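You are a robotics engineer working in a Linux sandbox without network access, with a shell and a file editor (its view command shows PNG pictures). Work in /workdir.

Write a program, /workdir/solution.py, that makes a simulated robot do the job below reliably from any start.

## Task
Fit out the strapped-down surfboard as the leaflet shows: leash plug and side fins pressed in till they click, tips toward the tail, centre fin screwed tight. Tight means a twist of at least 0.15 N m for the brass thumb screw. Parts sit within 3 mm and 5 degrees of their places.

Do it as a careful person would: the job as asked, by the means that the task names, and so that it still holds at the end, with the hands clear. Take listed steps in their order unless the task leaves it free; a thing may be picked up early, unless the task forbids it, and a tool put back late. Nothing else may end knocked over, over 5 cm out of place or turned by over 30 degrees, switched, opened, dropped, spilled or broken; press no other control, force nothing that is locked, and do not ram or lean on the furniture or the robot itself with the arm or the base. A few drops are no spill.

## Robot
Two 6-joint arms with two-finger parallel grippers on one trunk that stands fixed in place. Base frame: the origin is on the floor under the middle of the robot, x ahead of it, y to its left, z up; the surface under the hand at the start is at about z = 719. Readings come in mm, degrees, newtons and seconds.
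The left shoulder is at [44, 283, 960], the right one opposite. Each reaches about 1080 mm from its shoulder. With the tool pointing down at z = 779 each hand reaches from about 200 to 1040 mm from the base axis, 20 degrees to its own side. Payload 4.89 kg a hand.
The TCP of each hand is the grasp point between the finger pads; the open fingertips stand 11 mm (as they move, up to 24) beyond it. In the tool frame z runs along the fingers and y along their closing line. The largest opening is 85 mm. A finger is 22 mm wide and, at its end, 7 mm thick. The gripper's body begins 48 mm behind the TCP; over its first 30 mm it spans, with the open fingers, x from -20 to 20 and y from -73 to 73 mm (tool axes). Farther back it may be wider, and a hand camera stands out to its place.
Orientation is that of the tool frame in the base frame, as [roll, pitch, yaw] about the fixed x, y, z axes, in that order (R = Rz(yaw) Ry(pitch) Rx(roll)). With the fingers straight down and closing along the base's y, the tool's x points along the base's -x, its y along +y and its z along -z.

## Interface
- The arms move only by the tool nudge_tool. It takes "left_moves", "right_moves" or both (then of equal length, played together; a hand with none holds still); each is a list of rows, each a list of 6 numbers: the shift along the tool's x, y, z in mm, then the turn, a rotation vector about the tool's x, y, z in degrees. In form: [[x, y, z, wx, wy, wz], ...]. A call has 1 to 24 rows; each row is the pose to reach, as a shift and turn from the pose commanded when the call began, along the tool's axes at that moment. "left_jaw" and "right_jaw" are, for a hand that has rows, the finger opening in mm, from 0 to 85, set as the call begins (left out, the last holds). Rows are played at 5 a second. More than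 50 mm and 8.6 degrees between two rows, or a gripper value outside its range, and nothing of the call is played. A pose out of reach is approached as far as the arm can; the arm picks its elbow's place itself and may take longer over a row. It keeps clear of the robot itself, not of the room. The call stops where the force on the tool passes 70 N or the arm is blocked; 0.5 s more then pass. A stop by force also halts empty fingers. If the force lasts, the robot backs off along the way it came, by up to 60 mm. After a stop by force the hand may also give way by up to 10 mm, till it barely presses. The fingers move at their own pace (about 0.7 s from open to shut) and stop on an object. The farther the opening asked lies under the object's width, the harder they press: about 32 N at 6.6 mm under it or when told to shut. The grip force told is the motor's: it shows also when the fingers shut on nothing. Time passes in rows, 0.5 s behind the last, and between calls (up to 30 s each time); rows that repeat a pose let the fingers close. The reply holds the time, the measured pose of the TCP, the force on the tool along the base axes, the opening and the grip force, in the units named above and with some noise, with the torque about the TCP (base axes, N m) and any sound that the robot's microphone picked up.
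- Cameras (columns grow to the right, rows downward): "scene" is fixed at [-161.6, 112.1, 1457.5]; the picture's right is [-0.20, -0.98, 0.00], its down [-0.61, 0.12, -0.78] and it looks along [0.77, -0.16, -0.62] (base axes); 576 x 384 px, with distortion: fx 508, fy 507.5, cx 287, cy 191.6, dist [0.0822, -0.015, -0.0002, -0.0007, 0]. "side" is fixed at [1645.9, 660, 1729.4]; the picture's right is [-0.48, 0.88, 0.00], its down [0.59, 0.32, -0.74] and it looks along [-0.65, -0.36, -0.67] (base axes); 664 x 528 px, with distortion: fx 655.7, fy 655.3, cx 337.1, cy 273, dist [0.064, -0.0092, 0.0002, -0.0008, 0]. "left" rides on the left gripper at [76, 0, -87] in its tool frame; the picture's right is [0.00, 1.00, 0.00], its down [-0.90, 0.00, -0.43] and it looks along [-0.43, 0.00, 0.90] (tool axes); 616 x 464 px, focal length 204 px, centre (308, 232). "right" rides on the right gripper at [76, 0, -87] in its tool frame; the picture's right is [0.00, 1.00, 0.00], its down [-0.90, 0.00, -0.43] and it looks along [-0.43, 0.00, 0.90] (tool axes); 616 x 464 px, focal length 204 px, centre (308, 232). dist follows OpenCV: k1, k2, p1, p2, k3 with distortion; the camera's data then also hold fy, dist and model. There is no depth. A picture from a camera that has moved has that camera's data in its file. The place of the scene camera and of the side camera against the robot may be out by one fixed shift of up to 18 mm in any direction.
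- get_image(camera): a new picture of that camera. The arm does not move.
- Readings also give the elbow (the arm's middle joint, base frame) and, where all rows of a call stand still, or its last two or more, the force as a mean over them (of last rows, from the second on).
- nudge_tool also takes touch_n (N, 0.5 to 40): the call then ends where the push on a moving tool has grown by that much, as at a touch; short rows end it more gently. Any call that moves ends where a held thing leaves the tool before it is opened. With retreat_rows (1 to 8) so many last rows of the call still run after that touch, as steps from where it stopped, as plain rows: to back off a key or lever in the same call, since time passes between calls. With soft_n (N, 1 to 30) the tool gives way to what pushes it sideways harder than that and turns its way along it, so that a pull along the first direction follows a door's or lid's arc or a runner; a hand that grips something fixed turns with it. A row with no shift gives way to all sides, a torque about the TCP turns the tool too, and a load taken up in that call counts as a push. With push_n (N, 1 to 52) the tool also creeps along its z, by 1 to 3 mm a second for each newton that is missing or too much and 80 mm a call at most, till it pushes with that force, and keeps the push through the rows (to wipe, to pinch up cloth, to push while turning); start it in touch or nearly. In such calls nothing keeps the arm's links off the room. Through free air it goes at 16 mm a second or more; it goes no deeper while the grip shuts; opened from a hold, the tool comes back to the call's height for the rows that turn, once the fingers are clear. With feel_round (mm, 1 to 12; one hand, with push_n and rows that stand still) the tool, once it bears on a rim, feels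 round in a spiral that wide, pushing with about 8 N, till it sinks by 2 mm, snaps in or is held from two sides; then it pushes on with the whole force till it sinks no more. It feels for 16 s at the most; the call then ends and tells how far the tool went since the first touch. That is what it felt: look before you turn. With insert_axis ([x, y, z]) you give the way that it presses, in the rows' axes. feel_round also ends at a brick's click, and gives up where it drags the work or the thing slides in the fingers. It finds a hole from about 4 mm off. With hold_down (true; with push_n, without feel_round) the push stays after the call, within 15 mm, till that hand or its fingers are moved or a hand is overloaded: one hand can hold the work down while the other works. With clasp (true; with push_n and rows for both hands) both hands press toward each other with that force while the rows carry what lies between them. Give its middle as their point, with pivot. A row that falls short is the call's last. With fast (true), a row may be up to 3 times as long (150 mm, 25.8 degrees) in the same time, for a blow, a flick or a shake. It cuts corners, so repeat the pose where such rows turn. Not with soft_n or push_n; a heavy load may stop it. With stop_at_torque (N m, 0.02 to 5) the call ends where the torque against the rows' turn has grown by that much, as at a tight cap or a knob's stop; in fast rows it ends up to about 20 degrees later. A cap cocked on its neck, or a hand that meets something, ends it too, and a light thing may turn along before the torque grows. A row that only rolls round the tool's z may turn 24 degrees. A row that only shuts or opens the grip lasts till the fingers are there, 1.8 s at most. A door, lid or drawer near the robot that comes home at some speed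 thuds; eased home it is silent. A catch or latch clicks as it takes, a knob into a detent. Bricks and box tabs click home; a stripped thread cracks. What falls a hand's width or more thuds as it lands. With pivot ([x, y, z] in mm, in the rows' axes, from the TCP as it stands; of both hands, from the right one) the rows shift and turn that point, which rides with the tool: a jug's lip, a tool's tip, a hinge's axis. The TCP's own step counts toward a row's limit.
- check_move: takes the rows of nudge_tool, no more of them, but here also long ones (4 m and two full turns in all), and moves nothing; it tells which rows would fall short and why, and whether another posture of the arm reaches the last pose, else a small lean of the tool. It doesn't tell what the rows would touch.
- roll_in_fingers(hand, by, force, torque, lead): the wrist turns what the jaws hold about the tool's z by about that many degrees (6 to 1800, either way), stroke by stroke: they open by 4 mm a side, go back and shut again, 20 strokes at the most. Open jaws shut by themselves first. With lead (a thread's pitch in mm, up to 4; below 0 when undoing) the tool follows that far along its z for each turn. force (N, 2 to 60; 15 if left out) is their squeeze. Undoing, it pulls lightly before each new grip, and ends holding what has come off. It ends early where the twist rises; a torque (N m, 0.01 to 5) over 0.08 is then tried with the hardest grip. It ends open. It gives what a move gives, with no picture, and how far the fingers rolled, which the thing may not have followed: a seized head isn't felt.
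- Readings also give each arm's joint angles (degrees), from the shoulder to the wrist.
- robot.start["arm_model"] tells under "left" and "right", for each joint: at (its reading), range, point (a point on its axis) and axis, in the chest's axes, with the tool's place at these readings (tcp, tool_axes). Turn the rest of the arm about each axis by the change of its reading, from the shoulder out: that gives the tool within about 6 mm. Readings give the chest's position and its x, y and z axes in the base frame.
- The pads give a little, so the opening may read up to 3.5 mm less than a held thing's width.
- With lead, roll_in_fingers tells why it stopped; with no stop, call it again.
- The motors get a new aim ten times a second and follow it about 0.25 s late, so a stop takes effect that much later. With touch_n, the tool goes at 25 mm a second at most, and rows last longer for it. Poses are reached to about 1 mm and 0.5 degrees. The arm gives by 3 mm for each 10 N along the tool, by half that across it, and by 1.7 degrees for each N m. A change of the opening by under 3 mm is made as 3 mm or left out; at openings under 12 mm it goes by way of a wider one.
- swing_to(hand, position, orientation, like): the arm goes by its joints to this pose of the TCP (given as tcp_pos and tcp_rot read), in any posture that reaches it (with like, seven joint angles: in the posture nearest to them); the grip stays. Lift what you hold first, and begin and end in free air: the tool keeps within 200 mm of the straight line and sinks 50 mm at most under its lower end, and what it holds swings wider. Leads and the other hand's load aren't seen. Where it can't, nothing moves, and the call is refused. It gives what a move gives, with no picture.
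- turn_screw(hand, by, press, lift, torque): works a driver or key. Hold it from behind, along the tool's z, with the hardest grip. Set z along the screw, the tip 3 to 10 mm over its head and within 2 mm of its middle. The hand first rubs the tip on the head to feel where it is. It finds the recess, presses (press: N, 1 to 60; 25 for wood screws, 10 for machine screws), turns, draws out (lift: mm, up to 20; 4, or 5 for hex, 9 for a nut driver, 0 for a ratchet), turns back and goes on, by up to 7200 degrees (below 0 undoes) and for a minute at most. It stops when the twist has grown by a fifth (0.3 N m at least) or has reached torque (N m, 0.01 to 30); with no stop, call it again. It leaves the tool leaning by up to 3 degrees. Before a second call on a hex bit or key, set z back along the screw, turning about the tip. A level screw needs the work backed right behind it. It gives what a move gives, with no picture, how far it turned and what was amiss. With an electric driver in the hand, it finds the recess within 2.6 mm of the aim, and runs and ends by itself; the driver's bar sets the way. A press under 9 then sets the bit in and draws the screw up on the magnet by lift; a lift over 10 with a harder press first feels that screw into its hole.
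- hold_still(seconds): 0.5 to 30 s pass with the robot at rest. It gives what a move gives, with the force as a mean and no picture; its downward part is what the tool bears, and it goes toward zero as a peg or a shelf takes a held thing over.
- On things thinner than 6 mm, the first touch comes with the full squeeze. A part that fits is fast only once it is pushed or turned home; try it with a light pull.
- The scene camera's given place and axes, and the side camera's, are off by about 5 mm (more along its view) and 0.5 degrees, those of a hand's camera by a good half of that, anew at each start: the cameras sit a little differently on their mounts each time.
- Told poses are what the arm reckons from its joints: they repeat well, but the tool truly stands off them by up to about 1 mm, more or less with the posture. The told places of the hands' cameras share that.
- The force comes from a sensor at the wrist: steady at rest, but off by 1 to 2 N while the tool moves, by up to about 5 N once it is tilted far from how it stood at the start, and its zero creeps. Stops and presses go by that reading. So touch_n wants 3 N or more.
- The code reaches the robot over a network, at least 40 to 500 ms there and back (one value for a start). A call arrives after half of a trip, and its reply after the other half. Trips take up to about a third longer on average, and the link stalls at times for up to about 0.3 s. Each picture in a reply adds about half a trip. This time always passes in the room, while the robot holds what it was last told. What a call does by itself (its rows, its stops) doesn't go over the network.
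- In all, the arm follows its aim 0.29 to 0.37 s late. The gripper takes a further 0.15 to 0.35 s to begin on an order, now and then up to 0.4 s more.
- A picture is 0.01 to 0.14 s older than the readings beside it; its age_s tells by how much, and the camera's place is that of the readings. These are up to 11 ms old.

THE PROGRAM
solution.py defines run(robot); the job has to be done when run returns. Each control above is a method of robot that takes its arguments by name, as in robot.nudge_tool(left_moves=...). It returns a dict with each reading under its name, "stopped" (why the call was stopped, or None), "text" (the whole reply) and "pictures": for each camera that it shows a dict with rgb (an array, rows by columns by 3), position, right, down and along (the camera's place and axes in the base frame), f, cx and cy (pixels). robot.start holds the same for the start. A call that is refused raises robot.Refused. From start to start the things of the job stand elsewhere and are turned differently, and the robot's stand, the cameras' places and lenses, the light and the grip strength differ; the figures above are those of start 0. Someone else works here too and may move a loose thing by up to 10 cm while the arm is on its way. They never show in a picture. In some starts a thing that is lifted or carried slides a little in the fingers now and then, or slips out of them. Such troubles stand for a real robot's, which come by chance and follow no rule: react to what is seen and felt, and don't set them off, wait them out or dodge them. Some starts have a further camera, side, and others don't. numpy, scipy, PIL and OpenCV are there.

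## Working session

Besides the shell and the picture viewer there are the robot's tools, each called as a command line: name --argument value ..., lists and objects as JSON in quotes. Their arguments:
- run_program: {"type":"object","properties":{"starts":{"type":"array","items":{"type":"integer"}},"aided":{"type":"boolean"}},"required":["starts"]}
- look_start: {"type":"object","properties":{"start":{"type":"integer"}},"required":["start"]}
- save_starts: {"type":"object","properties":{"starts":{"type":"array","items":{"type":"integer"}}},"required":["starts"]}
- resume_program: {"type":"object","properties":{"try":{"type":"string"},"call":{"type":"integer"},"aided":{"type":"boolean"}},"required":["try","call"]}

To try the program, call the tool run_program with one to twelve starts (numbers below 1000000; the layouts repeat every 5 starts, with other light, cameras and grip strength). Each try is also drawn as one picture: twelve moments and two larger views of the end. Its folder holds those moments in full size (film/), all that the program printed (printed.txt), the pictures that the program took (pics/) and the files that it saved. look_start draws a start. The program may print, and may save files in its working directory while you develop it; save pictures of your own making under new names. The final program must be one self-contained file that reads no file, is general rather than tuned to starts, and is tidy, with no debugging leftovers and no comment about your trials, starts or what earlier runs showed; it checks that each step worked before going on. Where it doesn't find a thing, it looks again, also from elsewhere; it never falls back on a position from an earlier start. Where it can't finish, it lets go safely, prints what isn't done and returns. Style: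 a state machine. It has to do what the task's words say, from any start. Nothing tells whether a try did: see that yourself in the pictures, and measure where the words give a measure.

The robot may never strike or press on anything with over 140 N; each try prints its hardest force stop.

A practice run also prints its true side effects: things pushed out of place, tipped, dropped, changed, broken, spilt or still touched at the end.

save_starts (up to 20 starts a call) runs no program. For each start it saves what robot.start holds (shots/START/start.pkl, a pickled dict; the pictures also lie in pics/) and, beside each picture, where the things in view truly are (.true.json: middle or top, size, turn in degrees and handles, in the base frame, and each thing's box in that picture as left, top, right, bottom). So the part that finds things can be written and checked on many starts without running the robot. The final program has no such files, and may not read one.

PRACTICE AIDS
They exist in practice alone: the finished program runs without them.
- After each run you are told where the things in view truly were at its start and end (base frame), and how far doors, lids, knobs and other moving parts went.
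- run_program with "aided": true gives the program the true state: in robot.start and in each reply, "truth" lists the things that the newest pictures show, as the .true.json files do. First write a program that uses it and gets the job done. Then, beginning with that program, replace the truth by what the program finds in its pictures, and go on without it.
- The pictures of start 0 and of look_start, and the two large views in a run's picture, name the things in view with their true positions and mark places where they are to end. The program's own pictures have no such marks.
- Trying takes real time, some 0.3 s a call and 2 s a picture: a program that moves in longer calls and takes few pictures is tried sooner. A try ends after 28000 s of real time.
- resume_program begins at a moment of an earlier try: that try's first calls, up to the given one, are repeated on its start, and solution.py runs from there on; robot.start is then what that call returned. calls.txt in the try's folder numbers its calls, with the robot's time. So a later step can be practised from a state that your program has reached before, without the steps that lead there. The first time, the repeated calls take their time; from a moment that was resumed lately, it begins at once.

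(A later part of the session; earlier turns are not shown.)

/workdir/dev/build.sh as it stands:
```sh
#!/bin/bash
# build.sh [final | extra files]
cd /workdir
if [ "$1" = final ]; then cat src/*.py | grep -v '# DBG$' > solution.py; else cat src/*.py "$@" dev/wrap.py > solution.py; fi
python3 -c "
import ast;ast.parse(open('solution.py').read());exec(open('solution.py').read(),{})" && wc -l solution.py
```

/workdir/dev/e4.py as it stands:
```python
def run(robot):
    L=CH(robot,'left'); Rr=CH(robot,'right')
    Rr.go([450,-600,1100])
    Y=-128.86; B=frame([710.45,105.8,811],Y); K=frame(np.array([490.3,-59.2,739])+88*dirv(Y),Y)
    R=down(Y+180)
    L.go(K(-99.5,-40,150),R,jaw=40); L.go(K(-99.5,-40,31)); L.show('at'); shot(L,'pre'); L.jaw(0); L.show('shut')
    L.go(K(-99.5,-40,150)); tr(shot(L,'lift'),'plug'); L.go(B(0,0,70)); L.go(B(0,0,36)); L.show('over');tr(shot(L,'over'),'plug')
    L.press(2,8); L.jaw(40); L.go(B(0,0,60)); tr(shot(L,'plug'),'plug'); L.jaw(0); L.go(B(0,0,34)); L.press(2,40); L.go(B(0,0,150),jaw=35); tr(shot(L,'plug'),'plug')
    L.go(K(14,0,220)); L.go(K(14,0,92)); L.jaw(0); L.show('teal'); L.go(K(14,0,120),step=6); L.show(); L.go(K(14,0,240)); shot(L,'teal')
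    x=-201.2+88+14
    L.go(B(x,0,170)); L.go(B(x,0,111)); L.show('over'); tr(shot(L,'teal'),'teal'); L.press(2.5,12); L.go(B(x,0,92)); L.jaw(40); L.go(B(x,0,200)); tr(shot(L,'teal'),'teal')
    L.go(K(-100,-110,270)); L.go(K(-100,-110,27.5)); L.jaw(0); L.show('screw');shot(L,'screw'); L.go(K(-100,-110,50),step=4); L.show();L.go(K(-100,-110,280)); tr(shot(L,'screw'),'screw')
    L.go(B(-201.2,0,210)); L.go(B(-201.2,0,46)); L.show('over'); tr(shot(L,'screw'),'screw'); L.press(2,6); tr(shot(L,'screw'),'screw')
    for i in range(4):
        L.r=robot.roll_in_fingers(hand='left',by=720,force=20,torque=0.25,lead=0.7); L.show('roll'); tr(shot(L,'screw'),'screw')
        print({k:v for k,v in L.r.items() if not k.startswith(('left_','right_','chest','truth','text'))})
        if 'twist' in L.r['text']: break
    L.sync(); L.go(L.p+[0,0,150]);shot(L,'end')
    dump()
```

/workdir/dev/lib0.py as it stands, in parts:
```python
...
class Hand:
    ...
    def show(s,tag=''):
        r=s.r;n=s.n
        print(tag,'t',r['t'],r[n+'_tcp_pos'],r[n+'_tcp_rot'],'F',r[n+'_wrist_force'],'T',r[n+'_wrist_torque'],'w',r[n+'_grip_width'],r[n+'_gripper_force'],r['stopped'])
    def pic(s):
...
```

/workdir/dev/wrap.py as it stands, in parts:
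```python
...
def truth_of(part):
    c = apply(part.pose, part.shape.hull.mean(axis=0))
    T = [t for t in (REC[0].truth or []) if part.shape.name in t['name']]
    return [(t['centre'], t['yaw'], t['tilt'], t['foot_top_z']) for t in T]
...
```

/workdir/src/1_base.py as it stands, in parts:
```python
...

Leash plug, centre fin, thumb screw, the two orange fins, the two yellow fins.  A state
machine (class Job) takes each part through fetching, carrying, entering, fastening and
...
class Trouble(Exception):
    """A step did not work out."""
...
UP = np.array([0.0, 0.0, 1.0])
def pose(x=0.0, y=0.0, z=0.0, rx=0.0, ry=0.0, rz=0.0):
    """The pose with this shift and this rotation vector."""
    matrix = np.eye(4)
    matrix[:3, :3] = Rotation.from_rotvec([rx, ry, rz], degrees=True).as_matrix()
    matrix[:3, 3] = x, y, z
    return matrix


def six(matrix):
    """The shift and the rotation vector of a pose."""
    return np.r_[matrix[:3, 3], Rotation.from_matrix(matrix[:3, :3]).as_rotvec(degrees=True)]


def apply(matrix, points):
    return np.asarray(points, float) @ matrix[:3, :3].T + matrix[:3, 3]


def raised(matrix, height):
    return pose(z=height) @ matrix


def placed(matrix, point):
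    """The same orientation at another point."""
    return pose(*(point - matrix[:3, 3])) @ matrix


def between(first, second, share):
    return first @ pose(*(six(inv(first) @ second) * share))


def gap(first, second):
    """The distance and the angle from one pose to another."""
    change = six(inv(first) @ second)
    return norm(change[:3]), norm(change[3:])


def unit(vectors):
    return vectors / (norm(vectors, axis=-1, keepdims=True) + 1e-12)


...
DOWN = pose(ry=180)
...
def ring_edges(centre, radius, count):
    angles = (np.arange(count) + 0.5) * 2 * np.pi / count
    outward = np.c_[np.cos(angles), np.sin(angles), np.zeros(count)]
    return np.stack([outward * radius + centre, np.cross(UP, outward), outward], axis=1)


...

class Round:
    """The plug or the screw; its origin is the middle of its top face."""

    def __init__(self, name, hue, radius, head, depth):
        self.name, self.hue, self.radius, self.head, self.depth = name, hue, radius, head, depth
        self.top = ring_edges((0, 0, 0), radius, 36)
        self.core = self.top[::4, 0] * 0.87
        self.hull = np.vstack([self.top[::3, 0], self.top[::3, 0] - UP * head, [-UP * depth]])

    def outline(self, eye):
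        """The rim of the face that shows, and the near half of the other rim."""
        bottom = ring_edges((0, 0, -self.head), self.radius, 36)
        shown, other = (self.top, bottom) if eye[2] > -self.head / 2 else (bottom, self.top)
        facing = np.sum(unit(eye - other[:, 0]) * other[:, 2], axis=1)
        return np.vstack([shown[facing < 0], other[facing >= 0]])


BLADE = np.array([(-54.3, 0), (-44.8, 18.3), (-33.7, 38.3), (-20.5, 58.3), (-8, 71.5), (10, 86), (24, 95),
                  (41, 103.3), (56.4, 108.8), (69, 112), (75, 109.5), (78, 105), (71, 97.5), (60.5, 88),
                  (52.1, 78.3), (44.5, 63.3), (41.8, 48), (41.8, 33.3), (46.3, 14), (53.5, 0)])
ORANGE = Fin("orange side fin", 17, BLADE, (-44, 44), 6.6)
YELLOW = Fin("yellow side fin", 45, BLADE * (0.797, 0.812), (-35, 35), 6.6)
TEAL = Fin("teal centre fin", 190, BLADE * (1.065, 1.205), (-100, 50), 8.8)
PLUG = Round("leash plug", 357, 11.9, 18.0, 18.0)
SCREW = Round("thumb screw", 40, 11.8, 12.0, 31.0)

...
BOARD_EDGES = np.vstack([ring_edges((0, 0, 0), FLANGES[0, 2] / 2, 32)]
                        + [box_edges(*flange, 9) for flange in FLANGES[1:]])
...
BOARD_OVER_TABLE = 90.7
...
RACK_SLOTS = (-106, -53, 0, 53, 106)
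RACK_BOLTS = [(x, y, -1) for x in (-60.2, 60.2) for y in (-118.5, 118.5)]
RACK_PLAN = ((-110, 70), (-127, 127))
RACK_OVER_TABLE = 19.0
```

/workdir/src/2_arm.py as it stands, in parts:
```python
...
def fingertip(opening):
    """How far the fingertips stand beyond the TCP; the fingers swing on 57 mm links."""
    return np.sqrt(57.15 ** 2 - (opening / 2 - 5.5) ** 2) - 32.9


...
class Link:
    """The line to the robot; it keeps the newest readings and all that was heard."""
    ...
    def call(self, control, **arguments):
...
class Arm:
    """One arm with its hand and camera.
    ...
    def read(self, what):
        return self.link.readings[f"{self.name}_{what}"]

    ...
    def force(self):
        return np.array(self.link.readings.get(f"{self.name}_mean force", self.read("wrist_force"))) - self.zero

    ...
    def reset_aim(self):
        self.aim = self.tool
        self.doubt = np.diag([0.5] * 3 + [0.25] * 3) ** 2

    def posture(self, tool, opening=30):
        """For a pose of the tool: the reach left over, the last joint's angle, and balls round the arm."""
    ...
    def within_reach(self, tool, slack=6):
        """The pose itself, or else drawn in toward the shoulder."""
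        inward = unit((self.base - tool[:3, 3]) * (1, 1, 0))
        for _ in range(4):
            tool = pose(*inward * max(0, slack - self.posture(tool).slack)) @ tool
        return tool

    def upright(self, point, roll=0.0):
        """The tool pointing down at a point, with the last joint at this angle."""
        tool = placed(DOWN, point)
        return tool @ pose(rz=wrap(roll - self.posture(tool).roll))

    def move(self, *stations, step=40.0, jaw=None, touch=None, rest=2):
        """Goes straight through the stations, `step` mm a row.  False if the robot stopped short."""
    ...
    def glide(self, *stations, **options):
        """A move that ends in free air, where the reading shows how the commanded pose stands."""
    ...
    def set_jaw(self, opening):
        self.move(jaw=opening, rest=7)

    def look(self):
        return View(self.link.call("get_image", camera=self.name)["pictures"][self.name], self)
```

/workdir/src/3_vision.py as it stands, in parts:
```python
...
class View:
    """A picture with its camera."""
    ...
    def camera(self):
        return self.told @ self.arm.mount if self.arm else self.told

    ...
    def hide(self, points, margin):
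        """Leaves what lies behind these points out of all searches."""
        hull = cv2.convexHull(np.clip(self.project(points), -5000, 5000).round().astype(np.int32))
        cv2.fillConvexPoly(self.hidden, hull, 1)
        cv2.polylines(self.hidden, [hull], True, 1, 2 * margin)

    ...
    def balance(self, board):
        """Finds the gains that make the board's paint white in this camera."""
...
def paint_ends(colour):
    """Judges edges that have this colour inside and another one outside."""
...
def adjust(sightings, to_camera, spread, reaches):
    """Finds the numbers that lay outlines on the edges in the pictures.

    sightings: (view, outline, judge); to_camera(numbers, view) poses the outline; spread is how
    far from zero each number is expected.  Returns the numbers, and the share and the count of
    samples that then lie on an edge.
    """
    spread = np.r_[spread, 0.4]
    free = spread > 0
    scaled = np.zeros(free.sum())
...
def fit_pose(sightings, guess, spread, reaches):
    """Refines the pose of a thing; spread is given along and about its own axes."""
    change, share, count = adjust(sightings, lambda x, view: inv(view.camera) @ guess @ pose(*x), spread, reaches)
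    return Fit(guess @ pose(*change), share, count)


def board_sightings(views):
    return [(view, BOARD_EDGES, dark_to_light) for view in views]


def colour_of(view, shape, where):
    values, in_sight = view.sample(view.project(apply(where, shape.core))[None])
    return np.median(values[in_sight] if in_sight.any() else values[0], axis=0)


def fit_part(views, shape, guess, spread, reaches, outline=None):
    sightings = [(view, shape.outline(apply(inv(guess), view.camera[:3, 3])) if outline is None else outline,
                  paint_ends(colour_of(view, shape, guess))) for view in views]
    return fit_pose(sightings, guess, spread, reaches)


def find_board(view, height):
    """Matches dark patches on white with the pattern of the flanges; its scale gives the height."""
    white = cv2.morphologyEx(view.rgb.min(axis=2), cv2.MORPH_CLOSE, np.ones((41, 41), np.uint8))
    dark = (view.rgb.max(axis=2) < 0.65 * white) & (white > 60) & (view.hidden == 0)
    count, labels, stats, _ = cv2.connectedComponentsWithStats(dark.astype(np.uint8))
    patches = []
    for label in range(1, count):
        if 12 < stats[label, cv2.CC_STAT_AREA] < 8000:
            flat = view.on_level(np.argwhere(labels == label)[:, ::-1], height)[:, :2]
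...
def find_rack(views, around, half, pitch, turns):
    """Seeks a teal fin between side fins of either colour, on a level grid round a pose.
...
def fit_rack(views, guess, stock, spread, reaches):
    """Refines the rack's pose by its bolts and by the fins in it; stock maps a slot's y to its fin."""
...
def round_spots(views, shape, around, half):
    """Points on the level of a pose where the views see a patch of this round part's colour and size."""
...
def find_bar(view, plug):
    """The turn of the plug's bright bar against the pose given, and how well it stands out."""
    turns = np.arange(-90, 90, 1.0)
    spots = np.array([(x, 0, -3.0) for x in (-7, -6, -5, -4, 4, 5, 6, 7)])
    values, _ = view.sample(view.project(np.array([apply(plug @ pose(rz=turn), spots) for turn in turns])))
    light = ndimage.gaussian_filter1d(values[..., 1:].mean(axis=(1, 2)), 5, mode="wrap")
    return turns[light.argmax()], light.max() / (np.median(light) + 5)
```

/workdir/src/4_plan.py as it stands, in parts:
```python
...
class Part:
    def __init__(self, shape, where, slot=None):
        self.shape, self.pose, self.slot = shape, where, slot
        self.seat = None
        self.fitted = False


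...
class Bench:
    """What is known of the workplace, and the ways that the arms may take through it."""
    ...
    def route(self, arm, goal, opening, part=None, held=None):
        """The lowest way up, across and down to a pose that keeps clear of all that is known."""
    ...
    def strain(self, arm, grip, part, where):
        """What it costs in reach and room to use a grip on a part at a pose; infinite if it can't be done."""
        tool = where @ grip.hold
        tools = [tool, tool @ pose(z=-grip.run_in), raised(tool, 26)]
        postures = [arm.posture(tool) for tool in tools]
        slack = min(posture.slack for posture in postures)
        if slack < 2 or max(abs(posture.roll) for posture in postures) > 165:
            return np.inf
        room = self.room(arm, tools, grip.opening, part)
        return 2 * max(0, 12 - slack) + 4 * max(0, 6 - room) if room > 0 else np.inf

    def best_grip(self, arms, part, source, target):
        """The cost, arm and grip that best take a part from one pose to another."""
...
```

View /workdir/pics/a.png

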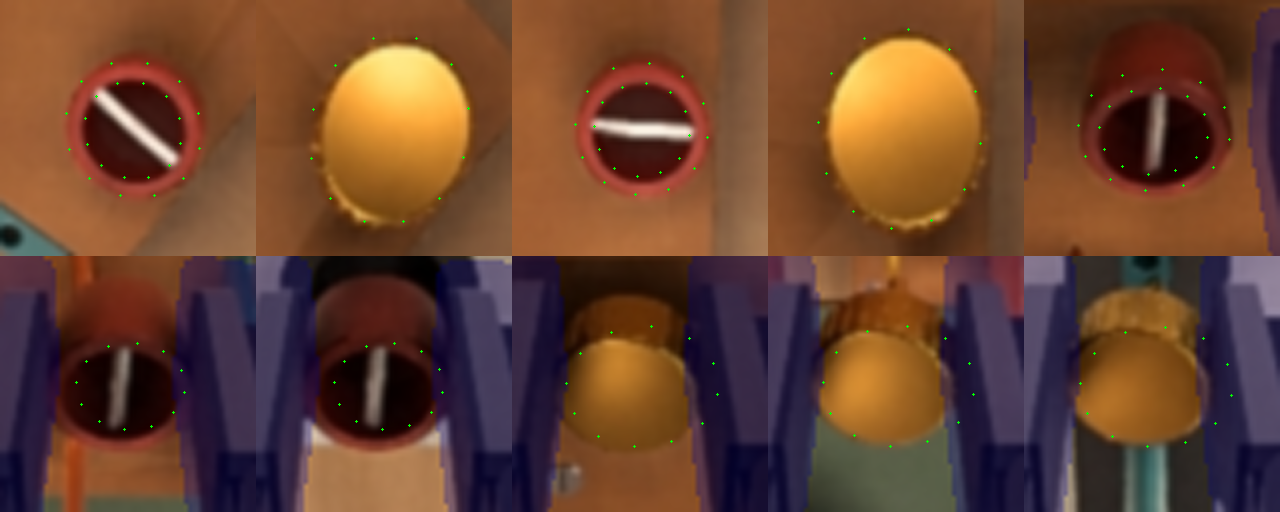

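```bash
cd /workdir && python3 - <<'E'
s=open('src/1_base.py').read()
a=s.index('class Round'); b=s.index('BLADE = ')
s=s[:a]+'''class Round:
    """The plug or the screw; its origin is the middle of its top face, which shows a sharp ring."""

    radius = 11.9

    def __init__(self, name, hue, ring, head, depth):
        self.name, self.hue, self.head, self.depth = name, hue, head, depth
        self.ring = ring_edges((0, 0, 0), ring, 40)
        self.rims = [ring_edges((0, 0, z), self.radius, 24) for z in (-1.5, -head)]
        self.core = ring_edges((0, 0, 0), 10.3, 9)[:, 0]
        self.hull = np.vstack([rim[::2, 0] for rim in self.rims] + [-UP * depth])

    def outline(self, eye):
        """The ring, and of each rim the half that bounds the part."""
        top, bottom = self.rims
        facing = np.sum(unit(eye - top[:, 0]) * top[:, 2], axis=1) * np.sign(eye[2] + self.head / 2)
        return np.vstack([self.ring[:len(self.ring) * (eye[2] > 0)], top[facing < 0], bottom[facing > 0.2]])


'''+s[b:]
s=s.replace('''PLUG = Round("leash plug", 357, 11.9, 18.0, 18.0)
SCREW = Round("thumb screw", 40, 11.8, 12.0, 31.0)''','''PLUG = Round("leash plug", 357, 8.9, 18.0, 18.0)
SCREW = Round("thumb screw", 42, 10.8, 12.0, 31.0)''')
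s=s.replace('''RACK_PLAN =''','''RACK_SCREW = (-97, -102, 18)
RACK_PLAN =''')
open('src/1_base.py','w').write(s)
s=open('src/3_vision.py').read()
a=s.index('def fit_part'); b=s.index('def find_board')
s=s[:a]+'''def fit_part(views, shape, guess, spread, reaches):
    sightings = [(view, shape.outline(apply(inv(guess), view.camera[:3, 3])),
                  paint_ends(colour_of(view, shape, guess)) if isinstance(shape, Fin) else any_edge)
                 for view in views]
    return fit_pose(sightings, guess, spread, reaches)


def fit_mouth(view, board, mouth):
    """Where a place on the board stands in this picture, by the flanges round it."""
    outline = BOARD_EDGES - [mouth[:3, 3], (0, 0, 0), (0, 0, 0)]
    outline = outline[norm(outline[:, 0], axis=1) < 130]
    return fit_pose([(view, outline, dark_to_light)], board @ mouth, (1.5, 1.5, 0.7, 0, 0, 0.3), (4, 2, 2))


'''+s[b:]
open('src/3_vision.py','w').write(s)
s=open('src/4_plan.py').read()
s=s.replace("if slack < 2 or max(abs","if not 2 < slack < 580 or max(abs")
s=s.replace("        self.seat = None\n","")
open('src/4_plan.py','w').write(s)
E
cat > src/5_job.py <<'E'


# ------------------------------------------------------------------------- state machine

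class State(Enum):
    SURVEY = auto()
    CALIBRATE = auto()
    STUDY_RACK = auto()
    CHOOSE = auto()
    GRASP = auto()
    CARRY = auto()
    ENTER = auto()
    PRESS_FIN = auto()
    PRESS_PLUG = auto()
    TIGHTEN = auto()
    INSPECT = auto()
    FINISH = auto()
    DONE = auto()


Step = namedtuple("Step", "name shape x y")


def leaflet(far):
    """The steps in their order; of each pair of fins, the one beyond the centre fin comes first."""
    return [Step("leash plug", PLUG, 0, 0), Step("centre fin", TEAL, -113.1, 0), Step("thumb screw", SCREW, -201.1, 0),
            Step("far front fin", ORANGE, -300, 135 * far), Step("near front fin", ORANGE, -300, -135 * far),
            Step("far rear fin", YELLOW, -150, 110 * far), Step("near rear fin", YELLOW, -150, -110 * far)]


def search_pattern(shape):
    """The offsets over which a part that stands on a rim is slid."""
    if isinstance(shape, Fin):
        across = (0.7, 1.4, 0, -0.7, -1.4, -2.1, -2.8, 0.7, 2.1, 2.8, 0)
        return [(x, y) for x in (0, 1.8, -1.8, 3.6, -3.6) for y in across]
    angles = np.sqrt(np.arange(2, 70) * 4 * np.pi)
    return np.c_[np.cos(angles), np.sin(angles)] * 0.1 * angles[:, None]


class Job:
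    def __init__(self, robot):
        self.link = Link(robot)
        self.arms = [Arm(self.link, name) for name in ("left", "right")]
        self.bench = None
        self.todo = leaflet(1)

    def run(self):
        state = State.SURVEY
        while state is not State.DONE:
            state = getattr(self, state.name.lower())()

    def travel(self, arm, goal, jaw=None):
        arm.glide(*self.bench.route(arm, goal, arm.opening if jaw is None else jaw), jaw=jaw)

    def park(self, arm):
        rest = arm.upright(arm.base + (390, arm.side * 180, 140))
        if gap(arm.aim, rest)[0] > 20:
            self.travel(arm, rest)

    def make_way_for(self, arm):
        self.park(self.arms[1 - self.arms.index(arm)])

    def survey(self):
        arms = {arm.name: arm for arm in self.arms}
        views = [View(picture, arms.get(name)) for name, picture in self.link.robot.start["pictures"].items()]
        fits = [fit for fit in (find_board(view, self.arms[0].base[2] - 150) for view in views) if fit]
        self.bench = bench = Bench(max(fits, key=lambda fit: fit.count).pose)
        self.todo = leaflet(bench.far_side)
        for view in views:
            view.balance(bench.board)
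        around = bench.board @ pose(100, 0, RACK_OVER_TABLE - BOARD_OVER_TABLE)
        rack, order, score = find_rack(views, around, 450, 6, range(-180, 180, 10))
        self.stock_rack(rack, order)
        return State.CALIBRATE

    def stock_rack(self, rack, order):
        self.bench.rack = rack
        self.bench.parts = [Part(fin, rack @ pose(y=y), y) for y, fin in zip(RACK_SLOTS, order)]

    def calibrate(self):
        bench = self.bench
        boards = []
        for arm in sorted(self.arms, key=lambda arm: -norm(arm.base - bench.rack[:3, 3])):
            self.make_way_for(arm)
            middle = arm.within_reach(placed(DOWN, apply(bench.board, (-140, -30 * bench.far_side, 170))), 35)[:3, 3]
            high, low = (lambda roll, drop=drop: arm.upright(middle - UP * drop, roll) for drop in (0, 115))
            aslant = [low(0) @ pose(z=55, rx=lean) @ pose(z=-130) for lean in (-28, 28)]
            views = []
            for tool in (high(-50), high(120), low(120), low(30), low(-60), *aslant):
                self.travel(arm, arm.within_reach(tool, 15), jaw=85)
                views.append(arm.look())
            first = find_board(views[0], bench.board[2, 3]) or find_board(views[1], bench.board[2, 3])
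            guess = first.pose if first else bench.board
            found, share, count = adjust(
                board_sightings(views), lambda x, view: inv(view.told @ pose(*x[:6])) @ guess @ pose(*x[6:]),
                (3, 3, 4, 0.5, 0.5, 0.5, 8, 8, 8, 0.1, 0.1, 2), (14, 8, 4, 2, 2))
            arm.mount, bench.board = pose(*found[:6]), guess @ pose(*found[6:9], rz=found[11])
            boards.append(bench.board)
            arm.calibrated = True
            views[1].balance(bench.board)
            arm.gains = views[1].gains
            print(arm.name, found.round(2), round(share, 2), count, six(bench.board).round(2))  # DBG
        bench.board = between(*boards, 0.5)
        return State.STUDY_RACK

    def study_rack(self):
        bench = self.bench
        arm = min(self.arms, key=lambda arm: norm(arm.base - bench.rack[:3, 3]))
        self.make_way_for(arm)
        views = []
        for x, y in ((-20, -120), (-20, 0), (-20, 110)):
            tool = placed(bench.board @ DOWN, apply(placed(bench.board, bench.rack[:3, 3]), (x, y, 190)))
            self.travel(arm, arm.within_reach(tool, 15), jaw=85)
            views.append(arm.look())
        around = placed(bench.board, (*bench.rack[:2, 3], bench.table + RACK_OVER_TABLE))
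        rack, order, score = find_rack(views, around, 90, 3, range(-180, 180, 4))
        fit = fit_rack(views, rack, dict(zip(RACK_SLOTS, order)), (6, 6, 0.3, 0, 0, 2), (7, 4, 2))
        self.stock_rack(fit.pose, order)
        print(arm.name, 'rack', score, six(inv(rack) @ fit.pose), fit.share, six(inv(bench.board) @ fit.pose))  # DBG
        for shape in (PLUG, SCREW):
            spots = [*round_spots(views, shape, bench.rack @ pose(z=17), 220), apply(bench.rack, RACK_SCREW)]
            fits = [fit_part(views, shape, placed(bench.rack, spot), (4, 4, 1, 0, 0, 0), (5, 3, 2)) for spot in spots]
            print(shape.name, [round(fit.share, 2) for fit in fits])  # DBG
            fit = fits[0] if shape is PLUG else fits[-1]
            bench.parts.append(Part(shape, fit.pose))
        return State.CHOOSE

    def choose(self):
        bench = self.bench
        if not self.todo:
            return State.FINISH
        step = self.todo[0]
        parts = [part for part in bench.parts if part.shape is step.shape and not part.fitted]
        for y in (step.y, -step.y):
            self.place = pose(step.x, y)
            self.relay = y != step.y
            target = bench.board @ self.place @ pose(z=max(0, step.shape.depth - 15) + 9 * (step.shape is PLUG))
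            plans = [(*bench.best_grip(self.arms, part, part.pose, target), part) for part in parts]
            cost, self.arm, self.grip, self.part = min(plans, key=lambda plan: plan[0])
            if cost < np.inf:
                print(step.name, self.arm.name, 'cost', cost, 'slot', self.part.slot, 'relay', self.relay)  # DBG
                return State.GRASP
        raise Trouble(f"no arm can bring the {step.shape.name} to its place")

    def grasp(self):
        arm, grip, part = self.arm, self.grip, self.part
        self.make_way_for(arm)
        if isinstance(part.shape, Round):
            views = []
            for tool in (part.pose @ grip.hold @ pose(x=-15, z=-90), part.pose @ grip.hold @ pose(z=-grip.run_in)):
                self.travel(arm, tool, jaw=grip.opening)
                views.append(arm.look())
            fit = fit_part(views, part.shape, part.pose, (3, 3, 0.7, 0, 0, 0), (5, 3, 2))
            print('  located', six(inv(part.pose) @ fit.pose), round(fit.share, 2), fit.pose[:3, 3], truth_of(part))  # DBG
            part.pose = fit.pose
            if part.shape is PLUG:
                part.pose = part.pose @ pose(rz=find_bar(views[0], part.pose)[0])
        else:
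            self.travel(arm, part.pose @ grip.hold @ pose(z=-grip.run_in), jaw=grip.opening)
            view = arm.look()
            if part.slot is None:
                fit = fit_mouth(view, self.bench.board, pose(self.place[0, 3], -self.place[1, 3]))
                where = raised(fit.pose, 1.2)
            else:
                stock = {other.slot: other.shape for other in self.bench.parts if other.slot is not None}
                fit = fit_rack([view], self.bench.rack, stock, (1, 1, 0.3, 0, 0, 0.2), (3, 2))
                where = fit.pose @ pose(y=part.slot)
            print('  located', six(inv(part.pose) @ where), round(fit.share, 2), fit.count)  # DBG
            part.pose = where
        if not arm.move(part.pose @ grip.hold, step=5, touch=6):
            raise Trouble(f"the hand met something at the {part.shape.name}")
        arm.set_jaw(0)
        print('  shut', arm.opening, arm.read('gripper_force'), arm.force, six(inv(arm.aim) @ arm.tool))  # DBG
        if not grip.width[0] < arm.opening < grip.width[1]:
            raise Trouble(f"the fingers missed the {part.shape.name}")
        offset = six(inv(arm.tool) @ part.pose @ grip.hold)
        self.held = pose(*(offset * (1, 0, 1, 0, 1, 0))) @ inv(grip.hold)
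        arm.look()
        part.slot = None
        arm.glide(raised(arm.aim, 26), step=4)
        return State.CARRY

    def tool_for(self, depth, offset=(0, 0)):
        """The pose of the tool that has the held part's foot this deep in the mouth."""
        return self.mouth @ pose(*offset, self.part.shape.depth - depth) @ inv(self.held)

    def foot(self, tool):
        """The offset and the depth of the held part's foot in the mouth, at this pose of the tool."""
        x, y, z = apply(inv(self.mouth) @ tool @ self.held, -UP * self.part.shape.depth)
        return np.array([x, y]), -z

    def carry(self):
        arm, part, bench = self.arm, self.part, self.bench
        self.mouth = bench.board @ self.place
        arm.glide(*bench.route(arm, self.tool_for(-10), arm.opening, part, self.held), step=30)
        view = arm.look()
        if isinstance(part.shape, Round) or self.grip.opening > 80:
            spread = (2, 0.3, 0.7, 0, 0, 0) if isinstance(part.shape, Round) else (3, 0.3, 2, 0.3, 4, 0.3)
            fit = fit_part([view], part.shape, arm.tool @ self.held, spread, (8, 4, 2))
            print('  in hand', six(inv(arm.tool @ self.held) @ fit.pose), round(fit.share, 2))  # DBG
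            if self.grip.opening > 80:
                self.held = inv(arm.tool) @ fit.pose
        print('  expect', (arm.tool @ self.held)[:3, 3], truth_of(part))  # DBG
        view.hide(apply(arm.tool @ self.held, part.shape.hull), 2)
        fit = fit_mouth(view, bench.board, self.place)
        print('  mouth', six(inv(self.mouth) @ fit.pose), round(fit.share, 2), fit.count)  # DBG
        self.mouth = fit.pose
        if part.shape is SCREW:
            fit = fit_pose([(view, ring_edges((0, 0, -0.7), 2.3, 24), any_edge)], self.mouth, (1, 0.5, 0, 0, 0, 0), (3, 2))
            print('  hole', six(inv(self.mouth) @ fit.pose), round(fit.share, 2), fit.count)  # DBG
            self.mouth = fit.pose
        return State.ENTER

    def push(self):
        """The force on the tool in the mouth's axes."""
        return self.arm.force @ self.mouth[:3, :3]

    def enter(self):
        arm, shape = self.arm, self.part.shape
        arm.glide(self.tool_for(-4), step=3, touch=5, rest=4)
        offsets = iter(search_pattern(shape))
        offset, depth = np.zeros(2), 2.0
        goal = {PLUG: 4.0, SCREW: 3.0}.get(shape, 6.0)
        while True:
            arm.move(self.tool_for(depth, offset), step=1.2, rest=3)
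            at, sunk = self.foot(arm.tool)
            print('   aim', np.array(offset), round(depth, 1), 'at', at, round(sunk, 1), 'F', self.push())  # DBG
            if sunk > goal:
                break
            if self.push()[2] < 2.2:
                depth += 1.5
                continue
            offset = next(offsets, None)
            if offset is None:
                raise Trouble(f"the {shape.name} did not find its opening")
            depth -= 0.3 * (self.push()[2] - 4)
        self.centre = at + 0.2 * self.push()[:2]
        arm.move(self.tool_for(depth, self.centre), rest=3)
        return {PLUG: State.PRESS_PLUG, SCREW: State.TIGHTEN}.get(shape, State.PRESS_FIN)

    def let_go(self):
        arm = self.arm
        self.part.pose = arm.tool @ self.held
        arm.set_jaw(self.grip.opening)
        arm.glide(arm.within_reach(arm.aim @ pose(z=-self.grip.run_in), 1), step=12)

    def bear_down(self, most):
        """Presses harder step by step, keeping the tool over one spot, till a click or this force."""
        arm = self.arm
        clicks, spot = self.link.clicks(), arm.tool[:3, 3]
        for _ in range(30):
            drift = (arm.tool[:3, 3] - spot)[:2] * (arm.force[2] > 6)
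            arm.move(pose(*(-0.6 * drift), -2.5) @ arm.aim, step=1.3, rest=2)
            print('   press', (arm.tool[:3, 3] - spot) @ self.mouth[:3, :3], 'tool over mouth', round(arm.tool[2, 3] - self.mouth[2, 3], 1), 'F', self.push(), arm.opening)  # DBG
            if self.link.clicks() > clicks or arm.force[2] > most:
                break
        clicked = self.link.clicks() > clicks
        arm.move(placed(arm.aim, (*spot[:2], arm.tool[2, 3])), step=4)
        return clicked

    def press_fin(self):
        arm, shape = self.arm, self.part.shape
        arm.move(self.tool_for(12, self.centre), step=2, rest=3)
        print('   deep', self.foot(arm.tool), self.push())  # DBG
        clicked = self.bear_down(1.5 if self.relay else 15 if shape is TEAL else 50)
        print('   clicked', clicked, self.foot(arm.tool), self.push())  # DBG
        self.let_go()
        return State.CHOOSE if self.relay else State.INSPECT

    def press_plug(self):
        arm = self.arm
        self.let_go()
        arm.look()  # DBG
        print('  released', truth_of(self.part))  # DBG
        arm.set_jaw(0)
        arm.move(self.mouth @ pose(*self.centre, fingertip(0) - 3) @ DOWN, step=2, touch=3)
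        clicked = self.bear_down(50)
        print('   clicked', clicked)  # DBG
        arm.glide(raised(arm.aim, 40), step=10)
        self.part.pose = self.mouth
        return State.INSPECT

    def tighten(self):
        self.let_go()
        part = self.part
        part.pose = placed(self.mouth, part.pose[:3, 3])
        point = part.pose[:3, 3] + UP * (fingertip(24) - 7)
        arm = max(self.arms, key=lambda arm: min(8, arm.posture(arm.upright(point)).slack) + (arm is self.arm))
        self.make_way_for(arm)
        self.arm = arm
        self.travel(arm, raised(placed(self.mouth @ DOWN, point), 18), jaw=36)
        view = arm.look()
        fit = fit_part([view], SCREW, part.pose, (1, 1, 1, 0, 0, 0), (5, 3, 2))
        print('  standing', six(inv(self.mouth) @ fit.pose), fit.share, truth_of(part))  # DBG
        arm.glide(placed(arm.aim, fit.pose[:3, 3] + UP * (fingertip(24) - 7)), step=4, touch=5)
        for _ in range(8):
            reply = self.link.call("roll_in_fingers", hand=arm.name, by=720, force=20, torque=0.25, lead=0.7)
            arm.look()  # DBG
            print('   roll', reply.get('fingers rolled'), reply.get('strokes'), reply['stopped'], arm.tool[:3, 3], arm.force, arm.read('wrist_torque'), truth_of(part))  # DBG
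            if reply["stopped"]:
                break
        arm.reset_aim()
        arm.glide(raised(arm.aim, 20), step=8)
        return State.INSPECT

    def inspect(self):
        self.arm.set_jaw(max(40, self.arm.opening))
        self.arm.look()
        print('  fitted', self.mouth[:3, 3], truth_of(self.part))  # DBG
        self.part.fitted = True
        self.todo.pop(0)
        return State.CHOOSE

    def finish(self):
        for arm in self.arms:
            self.park(arm)
        return State.DONE


def run(robot):
    Job(robot).run()
E
dev/build.sh
```

```text
1187 solution.py
```

run_program --starts '[0]' --aided true

```text
start 0: the program ran to its end; ended at 637 s after 234 calls; force stops 0; side effects: none; picture: runs/009_start0/film.png
truly, at the start (base frame, mm): teal centre fin middle [439.0, -121.0, 798.0], turned -129.0 degrees; orange side fin middle [386.0, -103.0, 787.0], turned -129.0 degrees; orange side fin middle [510.0, -203.0, 787.0], turned -129.0 degrees; yellow side fin middle [346.0, -68.0, 776.0], turned -129.0 degrees; yellow side fin middle [470.0, -168.0, 776.0], turned -129.0 degrees; brass thumb screw middle [415.0, 11.0, 741.0], turned -129.0 degrees; red leash plug middle [465.0, -30.0, 746.0], turned -133.0 degrees; leaflet middle [791.0, -195.0, 852.0], turned -130.0 degrees
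truly, at the end (base frame, mm): teal centre fin middle [787.0, 201.0, 869.0], turned -129.0 degrees; orange side fin middle [997.0, 246.0, 859.0], turned -129.0 degrees; orange side fin middle [786.0, 415.0, 859.0], turned -129.0 degrees; yellow side fin middle [885.0, 147.0, 848.0], turned -129.0 degrees; yellow side fin middle [713.0, 285.0, 848.0], turned -129.0 degrees; brass thumb screw middle [837.0, 262.0, 813.0], turned -131.0 degrees; red leash plug middle [711.0, 106.0, 804.0], turned -129.0 degrees
shut 5.2 29.1 [-0.54  0.14  0.64] [-0.37  0.06 -0.36  0.   -0.1   0.05]
== #189 t=543 carry
  expect [889.62 154.89 834.76] [([884.0, 148.0, 873.0], -129.0, 1, [820.0, 926.0]), ([470.0, -168.0, 776.0], -129.0, 0, [723.0, 829.0])]
  mouth [ 0.32  0.77 -0.35  0.    0.   -0.02] 0.92 87
== #192 t=552 enter
   aim [0. 0.] 2.0 at [0.09 0.26] 2.0 F [0.22 0.36 0.17]
   aim [0. 0.] 3.5 at [-0.04  0.42] 3.2 F [0.09 0.45 0.16]
   aim [0. 0.] 5.0 at [0.02 0.32] 4.2 F [0.15 0.7  0.21]
   aim [0. 0.] 6.5 at [-0.04  0.42] 6.2 F [-0.04  0.42 -0.29]
== #198 t=564 press_fin
   deep (array([0.32, 0.45]), np.float64(11.904223623675762)) [0.12 0.85 0.08]
   press [-0.41  0.19 -1.2 ] tool over mouth 58.6 F [0.42 0.17 2.15] 5.2
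   press [-0.42  0.05 -1.7 ] tool over mouth 58.1 F [ 0.49 -0.61  5.92] 5.2
      #202 nudge_tool ['heard: snap']
   press [ 0.16 -0.52 -2.6 ] tool over mouth 57.2 F [ 1.43 -2.33 10.18] 5.2
   clicked True (array([ 0.42, -0.25]), np.float64(14.503786635374567)) [ 1.3  -2.55  2.01]
== #205 t=577 inspect
  fitted [890.47 153.62 809.56] [([885.0, 147.0, 848.0], -129.0, 0, [795.0, 902.0]), ([470.0, -168.0, 776.0], -129.0, 0, [723.0, 829.0])]
== #207 t=579 choose
near rear fin left cost 0.0 slot 53 relay False
== #207 t=579 grasp
  located [-0.22  1.   -0.06  0.    0.   -0.18] 1.0 48
  shut 5.2 29.8 [-0.57  0.26  0.26] [ 0.14 -0.21  0.02  0.1  -0.   -0.26]
== #214 t=595 carry
  expect [717.91 291.46 834.74] [([885.0, 147.0, 848.0], -129.0, 0, [795.0, 902.0]), ([712.0, 284.0, 873.0], -129.0, 1, [819.0, 926.0])]
  mouth [-0.02  0.49 -0.32  0.    0.   -0.16] 0.9 85
== #217 t=602 enter
   aim [0. 0.] 2.0 at [0.23 0.23] 1.4 F [0.06 0.23 0.19]
   aim [0. 0.] 3.5 at [0.14 0.79] 3.5 F [-0.09  0.38  0.22]
   aim [0. 0.] 5.0 at [0.2  0.59] 4.7 F [0.09 0.22 0.26]
   aim [0. 0.] 6.5 at [0.12 0.52] 6.7 F [0.27 0.16 0.45]
== #223 t=613 press_fin
   deep (array([0.21, 0.73]), np.float64(12.051580794890421)) [-0.04 -0.24  0.52]
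   press [-0.05 -0.42 -0.6 ] tool over mouth 58.7 F [ 0.15 -1.42  4.02] 5.2
   press [-0.19 -0.41 -0.8 ] tool over mouth 58.5 F [ 0.7  -1.66  8.99] 5.2
      #227 nudge_tool ['heard: snap']
   press [-0.28 -0.61 -1.9 ] tool over mouth 57.4 F [-1.03 -3.99 11.69] 5.2
   clicked True (array([-0.25,  0.05]), np.float64(13.93551194573803)) [-0.99 -3.44  1.36]
== #230 t=626 inspect
  fitted [718.76 291.6  809.59] [([885.0, 147.0, 848.0], -129.0, 0, [795.0, 902.0]), ([713.0, 285.0, 848.0], -129.0, 0, [795.0, 902.0])]
== #232 t=629 choose
== #232 t=629 finish
```

```bash
cd /workdir && head -125 runs/009_start0/printed.txt | cut -c1-230
```

```text
== #0 t=0 survey
== #0 t=0 calibrate
left [ 0.   -4.51  0.51  0.09 -0.42 -0.01  4.72  1.2  -2.43 -0.03  0.03 -0.18] 0.99 1464 [ 710.71  105.76  809.32   -0.     -0.   -128.8 ]
right [ 1.28  1.17 -2.53 -0.19  0.19  0.17  0.43 -2.68  2.5   0.14  0.02 -0.07] 0.98 1129 [ 710.16  106.34  810.49   -0.     -0.   -128.59]
== #34 t=75 study_rack
right rack 0.61656857 [5.11 1.4  0.49 0.   0.   0.11] 0.8348623853211009 [355.45 -69.3  -71.21   0.     0.     0.11]
leash plug [0.92, 0.71]
thumb screw [0.37, 0.85, 0.36, 0.37, 0.33, 0.38, 0.38, 0.39, 0.85]
== #41 t=88 choose
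leash plug left cost 0.0 slot None relay False
== #41 t=88 grasp
  located [-0.21  0.23 -0.94  0.    0.   -0.  ] 0.92 [464.62 -29.64 755.51] [([465.0, -30.0, 746.0], -133.0, 0, [737.0, 755.0])]
  shut 24.0 32.0 [-0.14 -0.08  0.52] [ 0.02 -0.04 -0.21  0.1  -0.   -0.29]
== #51 t=114 carry
  in hand [ 0.18 -0.25 -0.41 -0.    0.    0.  ] 0.79
  expect [710.64 105.88 837.71] [([710.0, 106.0, 828.0], -129.0, 0, [819.0, 837.0])]
  mouth [ 0.15  0.3  -0.33  0.    0.   -0.11] 0.98 50
== #53 t=118 enter
   aim [0. 0.] 2.0 at [ 0.24 -0.01] 2.0 F [ 0.06 -0.09 -0.06]
   aim [0. 0.] 3.5 at [-0.11 -0.04] 3.4 F [ 0.04 -0.27  1.16]
   aim [0. 0.] 5.0 at [ 0.01 -0.2 ] 4.0 F [ 0.01 -0.41  3.06]
   aim [ 0.15 -0.48] 5.3 at [ 0.01 -0.2 ] 4.0 F [ 0.02 -0.45  3.11]
   aim [ 0.61 -0.09] 5.5 at [ 0.01 -0.2 ] 4.0 F [-0.02 -0.45  3.09]
   aim [0.49 0.51] 5.8 at [ 0.03 -0.19] 4.4 F [-1.68 -1.69  4.  ]
== #61 t=132 press_plug
  released [([710.0, 106.0, 814.0], -129.0, 1, [805.0, 823.0])]
      #66 nudge_tool ["stopped in row 6 (left hand): the force on the tool changed by as much as was asked; the commanded pose now lies on the row's line, as far along as th"]
   press [ 0.   0.  -0.1] tool over mouth 37.1 F [ 0.16 -0.77  4.86] 0.0
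   press [ 0.09  0.2  -3.1 ] tool over mouth 34.1 F [ 0.28 -1.06  4.19] 0.0
   press [-0.06  0.08 -4.5 ] tool over mouth 32.7 F [ 0.73 -1.7   7.09] 0.0
   press [-0.11  0.3  -5.3 ] tool over mouth 31.9 F [ 1.14 -2.73 10.35] 0.0
   press [ 0.03  0.28 -6.1 ] tool over mouth 31.1 F [ 1.5  -3.83 13.64] 0.0
      #72 nudge_tool ['heard: snap']
   press [-0.22 -0.05 -9.6 ] tool over mouth 27.6 F [ 1.86 -2.43 12.35] 0.0
   clicked True
== #74 t=153 inspect
  fitted [710.57 105.74 809.58] [([711.0, 106.0, 804.0], -129.0, 0, [795.0, 813.0])]
== #76 t=156 choose
centre fin left cost 0.0 slot 0 relay False
== #76 t=156 grasp
  located [ 0.11 -0.29 -0.45  0.    0.   -0.24] 0.85 170
  shut 6.5 31.4 [ 0.13 -0.12  0.28] [ 0.11  0.2   0.35  0.1  -0.2  -0.03]
== #82 t=170 carry
  expect [781.41 195.29 834.54] [([787.0, 201.0, 895.0], -129.0, 0, [820.0, 970.0])]
  mouth [ 0.35  0.41 -0.56  0.    0.   -0.11] 1.0 131
== #84 t=176 enter
   aim [0. 0.] 2.0 at [0.54 0.42] 2.1 F [ 0.02 -0.11  0.24]
   aim [0. 0.] 3.5 at [0.53 0.28] 3.3 F [0.11 0.07 0.18]
   aim [0. 0.] 5.0 at [0.47 0.36] 4.7 F [ 0.2  -0.07  0.03]
   aim [0. 0.] 6.5 at [0.54 0.42] 6.3 F [0.37 0.09 0.07]
== #90 t=187 press_fin
   deep (array([0.39, 0.3 ]), np.float64(12.02478919188033)) [-0.   -0.04  0.18]
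   press [ 0.08  0.06 -2.5 ] tool over mouth 87.5 F [-0.05 -0.12  0.22] 6.5
   press [ 0.17  0.27 -3.1 ] tool over mouth 86.9 F [ 0.24 -0.68  3.77] 6.5
   press [ 0.19  0.41 -3.1 ] tool over mouth 86.9 F [ 0.72 -1.54  8.82] 6.5
   press [ 0.14  0.63 -3.1 ] tool over mouth 86.9 F [ 1.07 -1.89 12.64] 6.5
   press [ 0.23  0.19 -3.1 ] tool over mouth 86.9 F [ 0.16 -0.84 18.09] 6.5
   clicked False (array([0.35, 0.92]), np.float64(15.101584281676026)) [0.31 0.01 1.1 ]
== #99 t=203 inspect
  fitted [781.25 193.79 809.35] [([787.0, 200.0, 869.0], -129.0, 0, [794.0, 944.0])]
== #101 t=206 choose
thumb screw left cost 0.0 slot None relay False
== #101 t=206 grasp
  located [-1.4   0.4   0.82  0.    0.   -0.  ] 0.79 [415.63  11.87 756.91] [([415.0, 11.0, 741.0], -129.0, 0, [725.0, 756.0])]
  shut 23.5 31.7 [-0.22  0.02  0.21] [ 0.56  0.02 -0.31  0.   -0.2   0.21]
== #109 t=220 carry
  in hand [ 0.96 -0.03 -0.07 -0.    0.    0.  ] 0.75
  expect [836.45 262.96 850.91] [([836.0, 262.0, 835.0], -129.0, 0, [820.0, 851.0])]
  mouth [ 0.4   0.82 -0.59  0.    0.   -0.05] 0.81 64
  hole [ 0.1   0.34  0.    0.    0.   -0.  ] 0.83 20
== #112 t=228 enter
   aim [0. 0.] 2.0 at [-0.1  -0.47] 1.7 F [-0.01 -0.02 -0.08]
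   aim [0. 0.] 3.5 at [-0.08 -0.32] 2.9 F [ 0.07 -0.42  0.03]
   aim [0. 0.] 5.0 at [-0.07 -0.18] 4.9 F [ 0.17 -0.23 -0.08]
== #117 t=238 tighten
  standing [-1.   -0.22 25.07  0.    0.   -0.  ] 0.8709677419354839 [([837.0, 262.0, 817.0], -125.0, 0, [801.0, 832.0])]
   roll 720.0 5 None [836.2 262.1 850.4] [-0.02 -0.1  -0.08] [0.05, 0.04, 0.04] [([837.0, 262.0, 815.0], -124.0, 0, [800.0, 831.0])]
   roll 720.0 5 None [836.6 262.1 849.4] [ 0.03 -0.01 -0.01] [0.03, -0.04, 0.04] [([837.0, 262.0, 814.0], -123.0, 0, [798.0, 829.0])]
   roll 720.0 5 None [836.3 261.9 847.8] [-0.31  0.27 -0.33] [0.0, -0.08, 0.04] [([837.0, 262.0, 813.0], -118.0, 0, [797.0, 828.0])]
      #129 roll_in_fingers ['stopped: the twist at the wrist rose to the torque asked for']
   roll 0.0 2 the twist at the wrist rose to the torque asked for [836.2 262.1 847.3] [ 0.08 -0.14 -0.04] [0.04, 0.01, 0.02] [([837.0, 262.0, 813.0], -131.0, 0, [797.0, 828.0])]
== #131 t=420 inspect
  fitted [836.75 261.89 809.31] [([837.0, 262.0, 813.0], -131.0, 0, [797.0, 828.0])]
== #133 t=422 choose
far front fin left cost 30.0 slot -53 relay False
== #133 t=422 grasp
  located [-0.45 -0.19 -0.42  0.    0.   -0.41] 0.88 131
  shut 4.5 28.5 [-0.57  0.06  0.54] [-0.26 -0.01  0.1   0.25  0.1  -0.08]
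== #140 t=440 carry
  expect [1003.89  255.49  835.23] [([997.0, 247.0, 884.0], -129.0, 0, [820.0, 947.0]), ([510.0, -203.0, 787.0], -129.0, 0, [723.0, 850.0])]
  mouth [ 0.61  1.23 -0.08  0.    0.    0.01] 1.0 24
== #143 t=450 enter
   aim [0. 0.] 2.0 at [-0.14 -0.18] 2.3 F [-0.04  0.37  0.1 ]
   aim [0. 0.] 3.5 at [ 0.  -0.2] 3.4 F [-0.02  0.47  0.03]
   aim [0. 0.] 5.0 at [-0.12 -0.04] 4.6 F [-0.07  0.3   0.14]
   aim [0. 0.] 6.5 at [0.67 0.08] 6.6 F [-0.21  0.18  0.06]
== #149 t=461 press_fin
   deep (array([0.42, 0.16]), np.float64(12.456660002842417)) [0.09 0.06 0.18]
   press [ 0.28 -0.03 -0.9 ] tool over mouth 95.3 F [-1.03 -0.67  2.77] 4.5
      #152 nudge_tool ['heard: snap']
   press [-0.37 -0.17 -1.9 ] tool over mouth 94.3 F [-1.52 -0.83  6.03] 4.5
   clicked True (array([-0.14, -0.01]), np.float64(14.312043230159308)) [-2.27 -1.23  1.76]
== #155 t=472 inspect
  fitted [1003.93  254.55  809.83] [([997.0, 246.0, 859.0], -129.0, 0, [795.0, 923.0]), ([510.0, -203.0, 787.0], -129.0, 0, [723.0, 850.0])]
== #157 t=475 choose
near front fin left cost 0.0 slot 106 relay False
== #157 t=475 grasp
  located [-0.07  0.91  0.44  0.    0.   -0.21] 1.0 99
  shut 5.2 29.1 [-0.19  0.44  0.45] [-0.61 -0.44 -0.13  0.    0.1  -0.2 ]
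== #164 t=492 carry
  expect [792.67 424.63 833.83] [([997.0, 246.0, 859.0], -129.0, 0, [795.0, 923.0]), ([785.0, 416.0, 882.0], -129.0, 1, [818.0, 945.0])]
  mouth [ 0.26  0.87 -0.06  0.    0.   -0.07] 1.0 41
== #167 t=500 enter
   aim [0. 0.] 2.0 at [ 0.19 -0.04] 2.1 F [-0.51  0.65  0.3 ]
   aim [0. 0.] 3.5 at [-0.42  0.35] 3.3 F [-1.21  0.59  0.51]
   aim [0. 0.] 5.0 at [-0.33  0.41] 4.6 F [-0.59  0.05 -0.01]
   aim [0. 0.] 6.5 at [-0.27  0.35] 6.5 F [-0.75  0.93  0.39]
== #173 t=511 press_fin
   deep (array([-0.2 ,  0.27]), np.float64(12.216423383315778)) [-0.56 -0.02  0.62]
   press [-0.14  0.02 -0.3 ] tool over mouth 72.0 F [-0.53 -0.39  4.2 ] 5.2
   press [-0.34  0.11 -0.4 ] tool over mouth 71.9 F [ 0.43 -1.35  8.6 ] 5.2
      #177 nudge_tool ['heard: snap']
   press [-0.5  -0.02 -1.4 ] tool over mouth 70.9 F [-0.32 -2.73 11.96] 5.2
   clicked True (array([-0.86,  0.28]), np.float64(13.595304178586376)) [-2.24  2.91  0.58]
== #180 t=524 inspect
```

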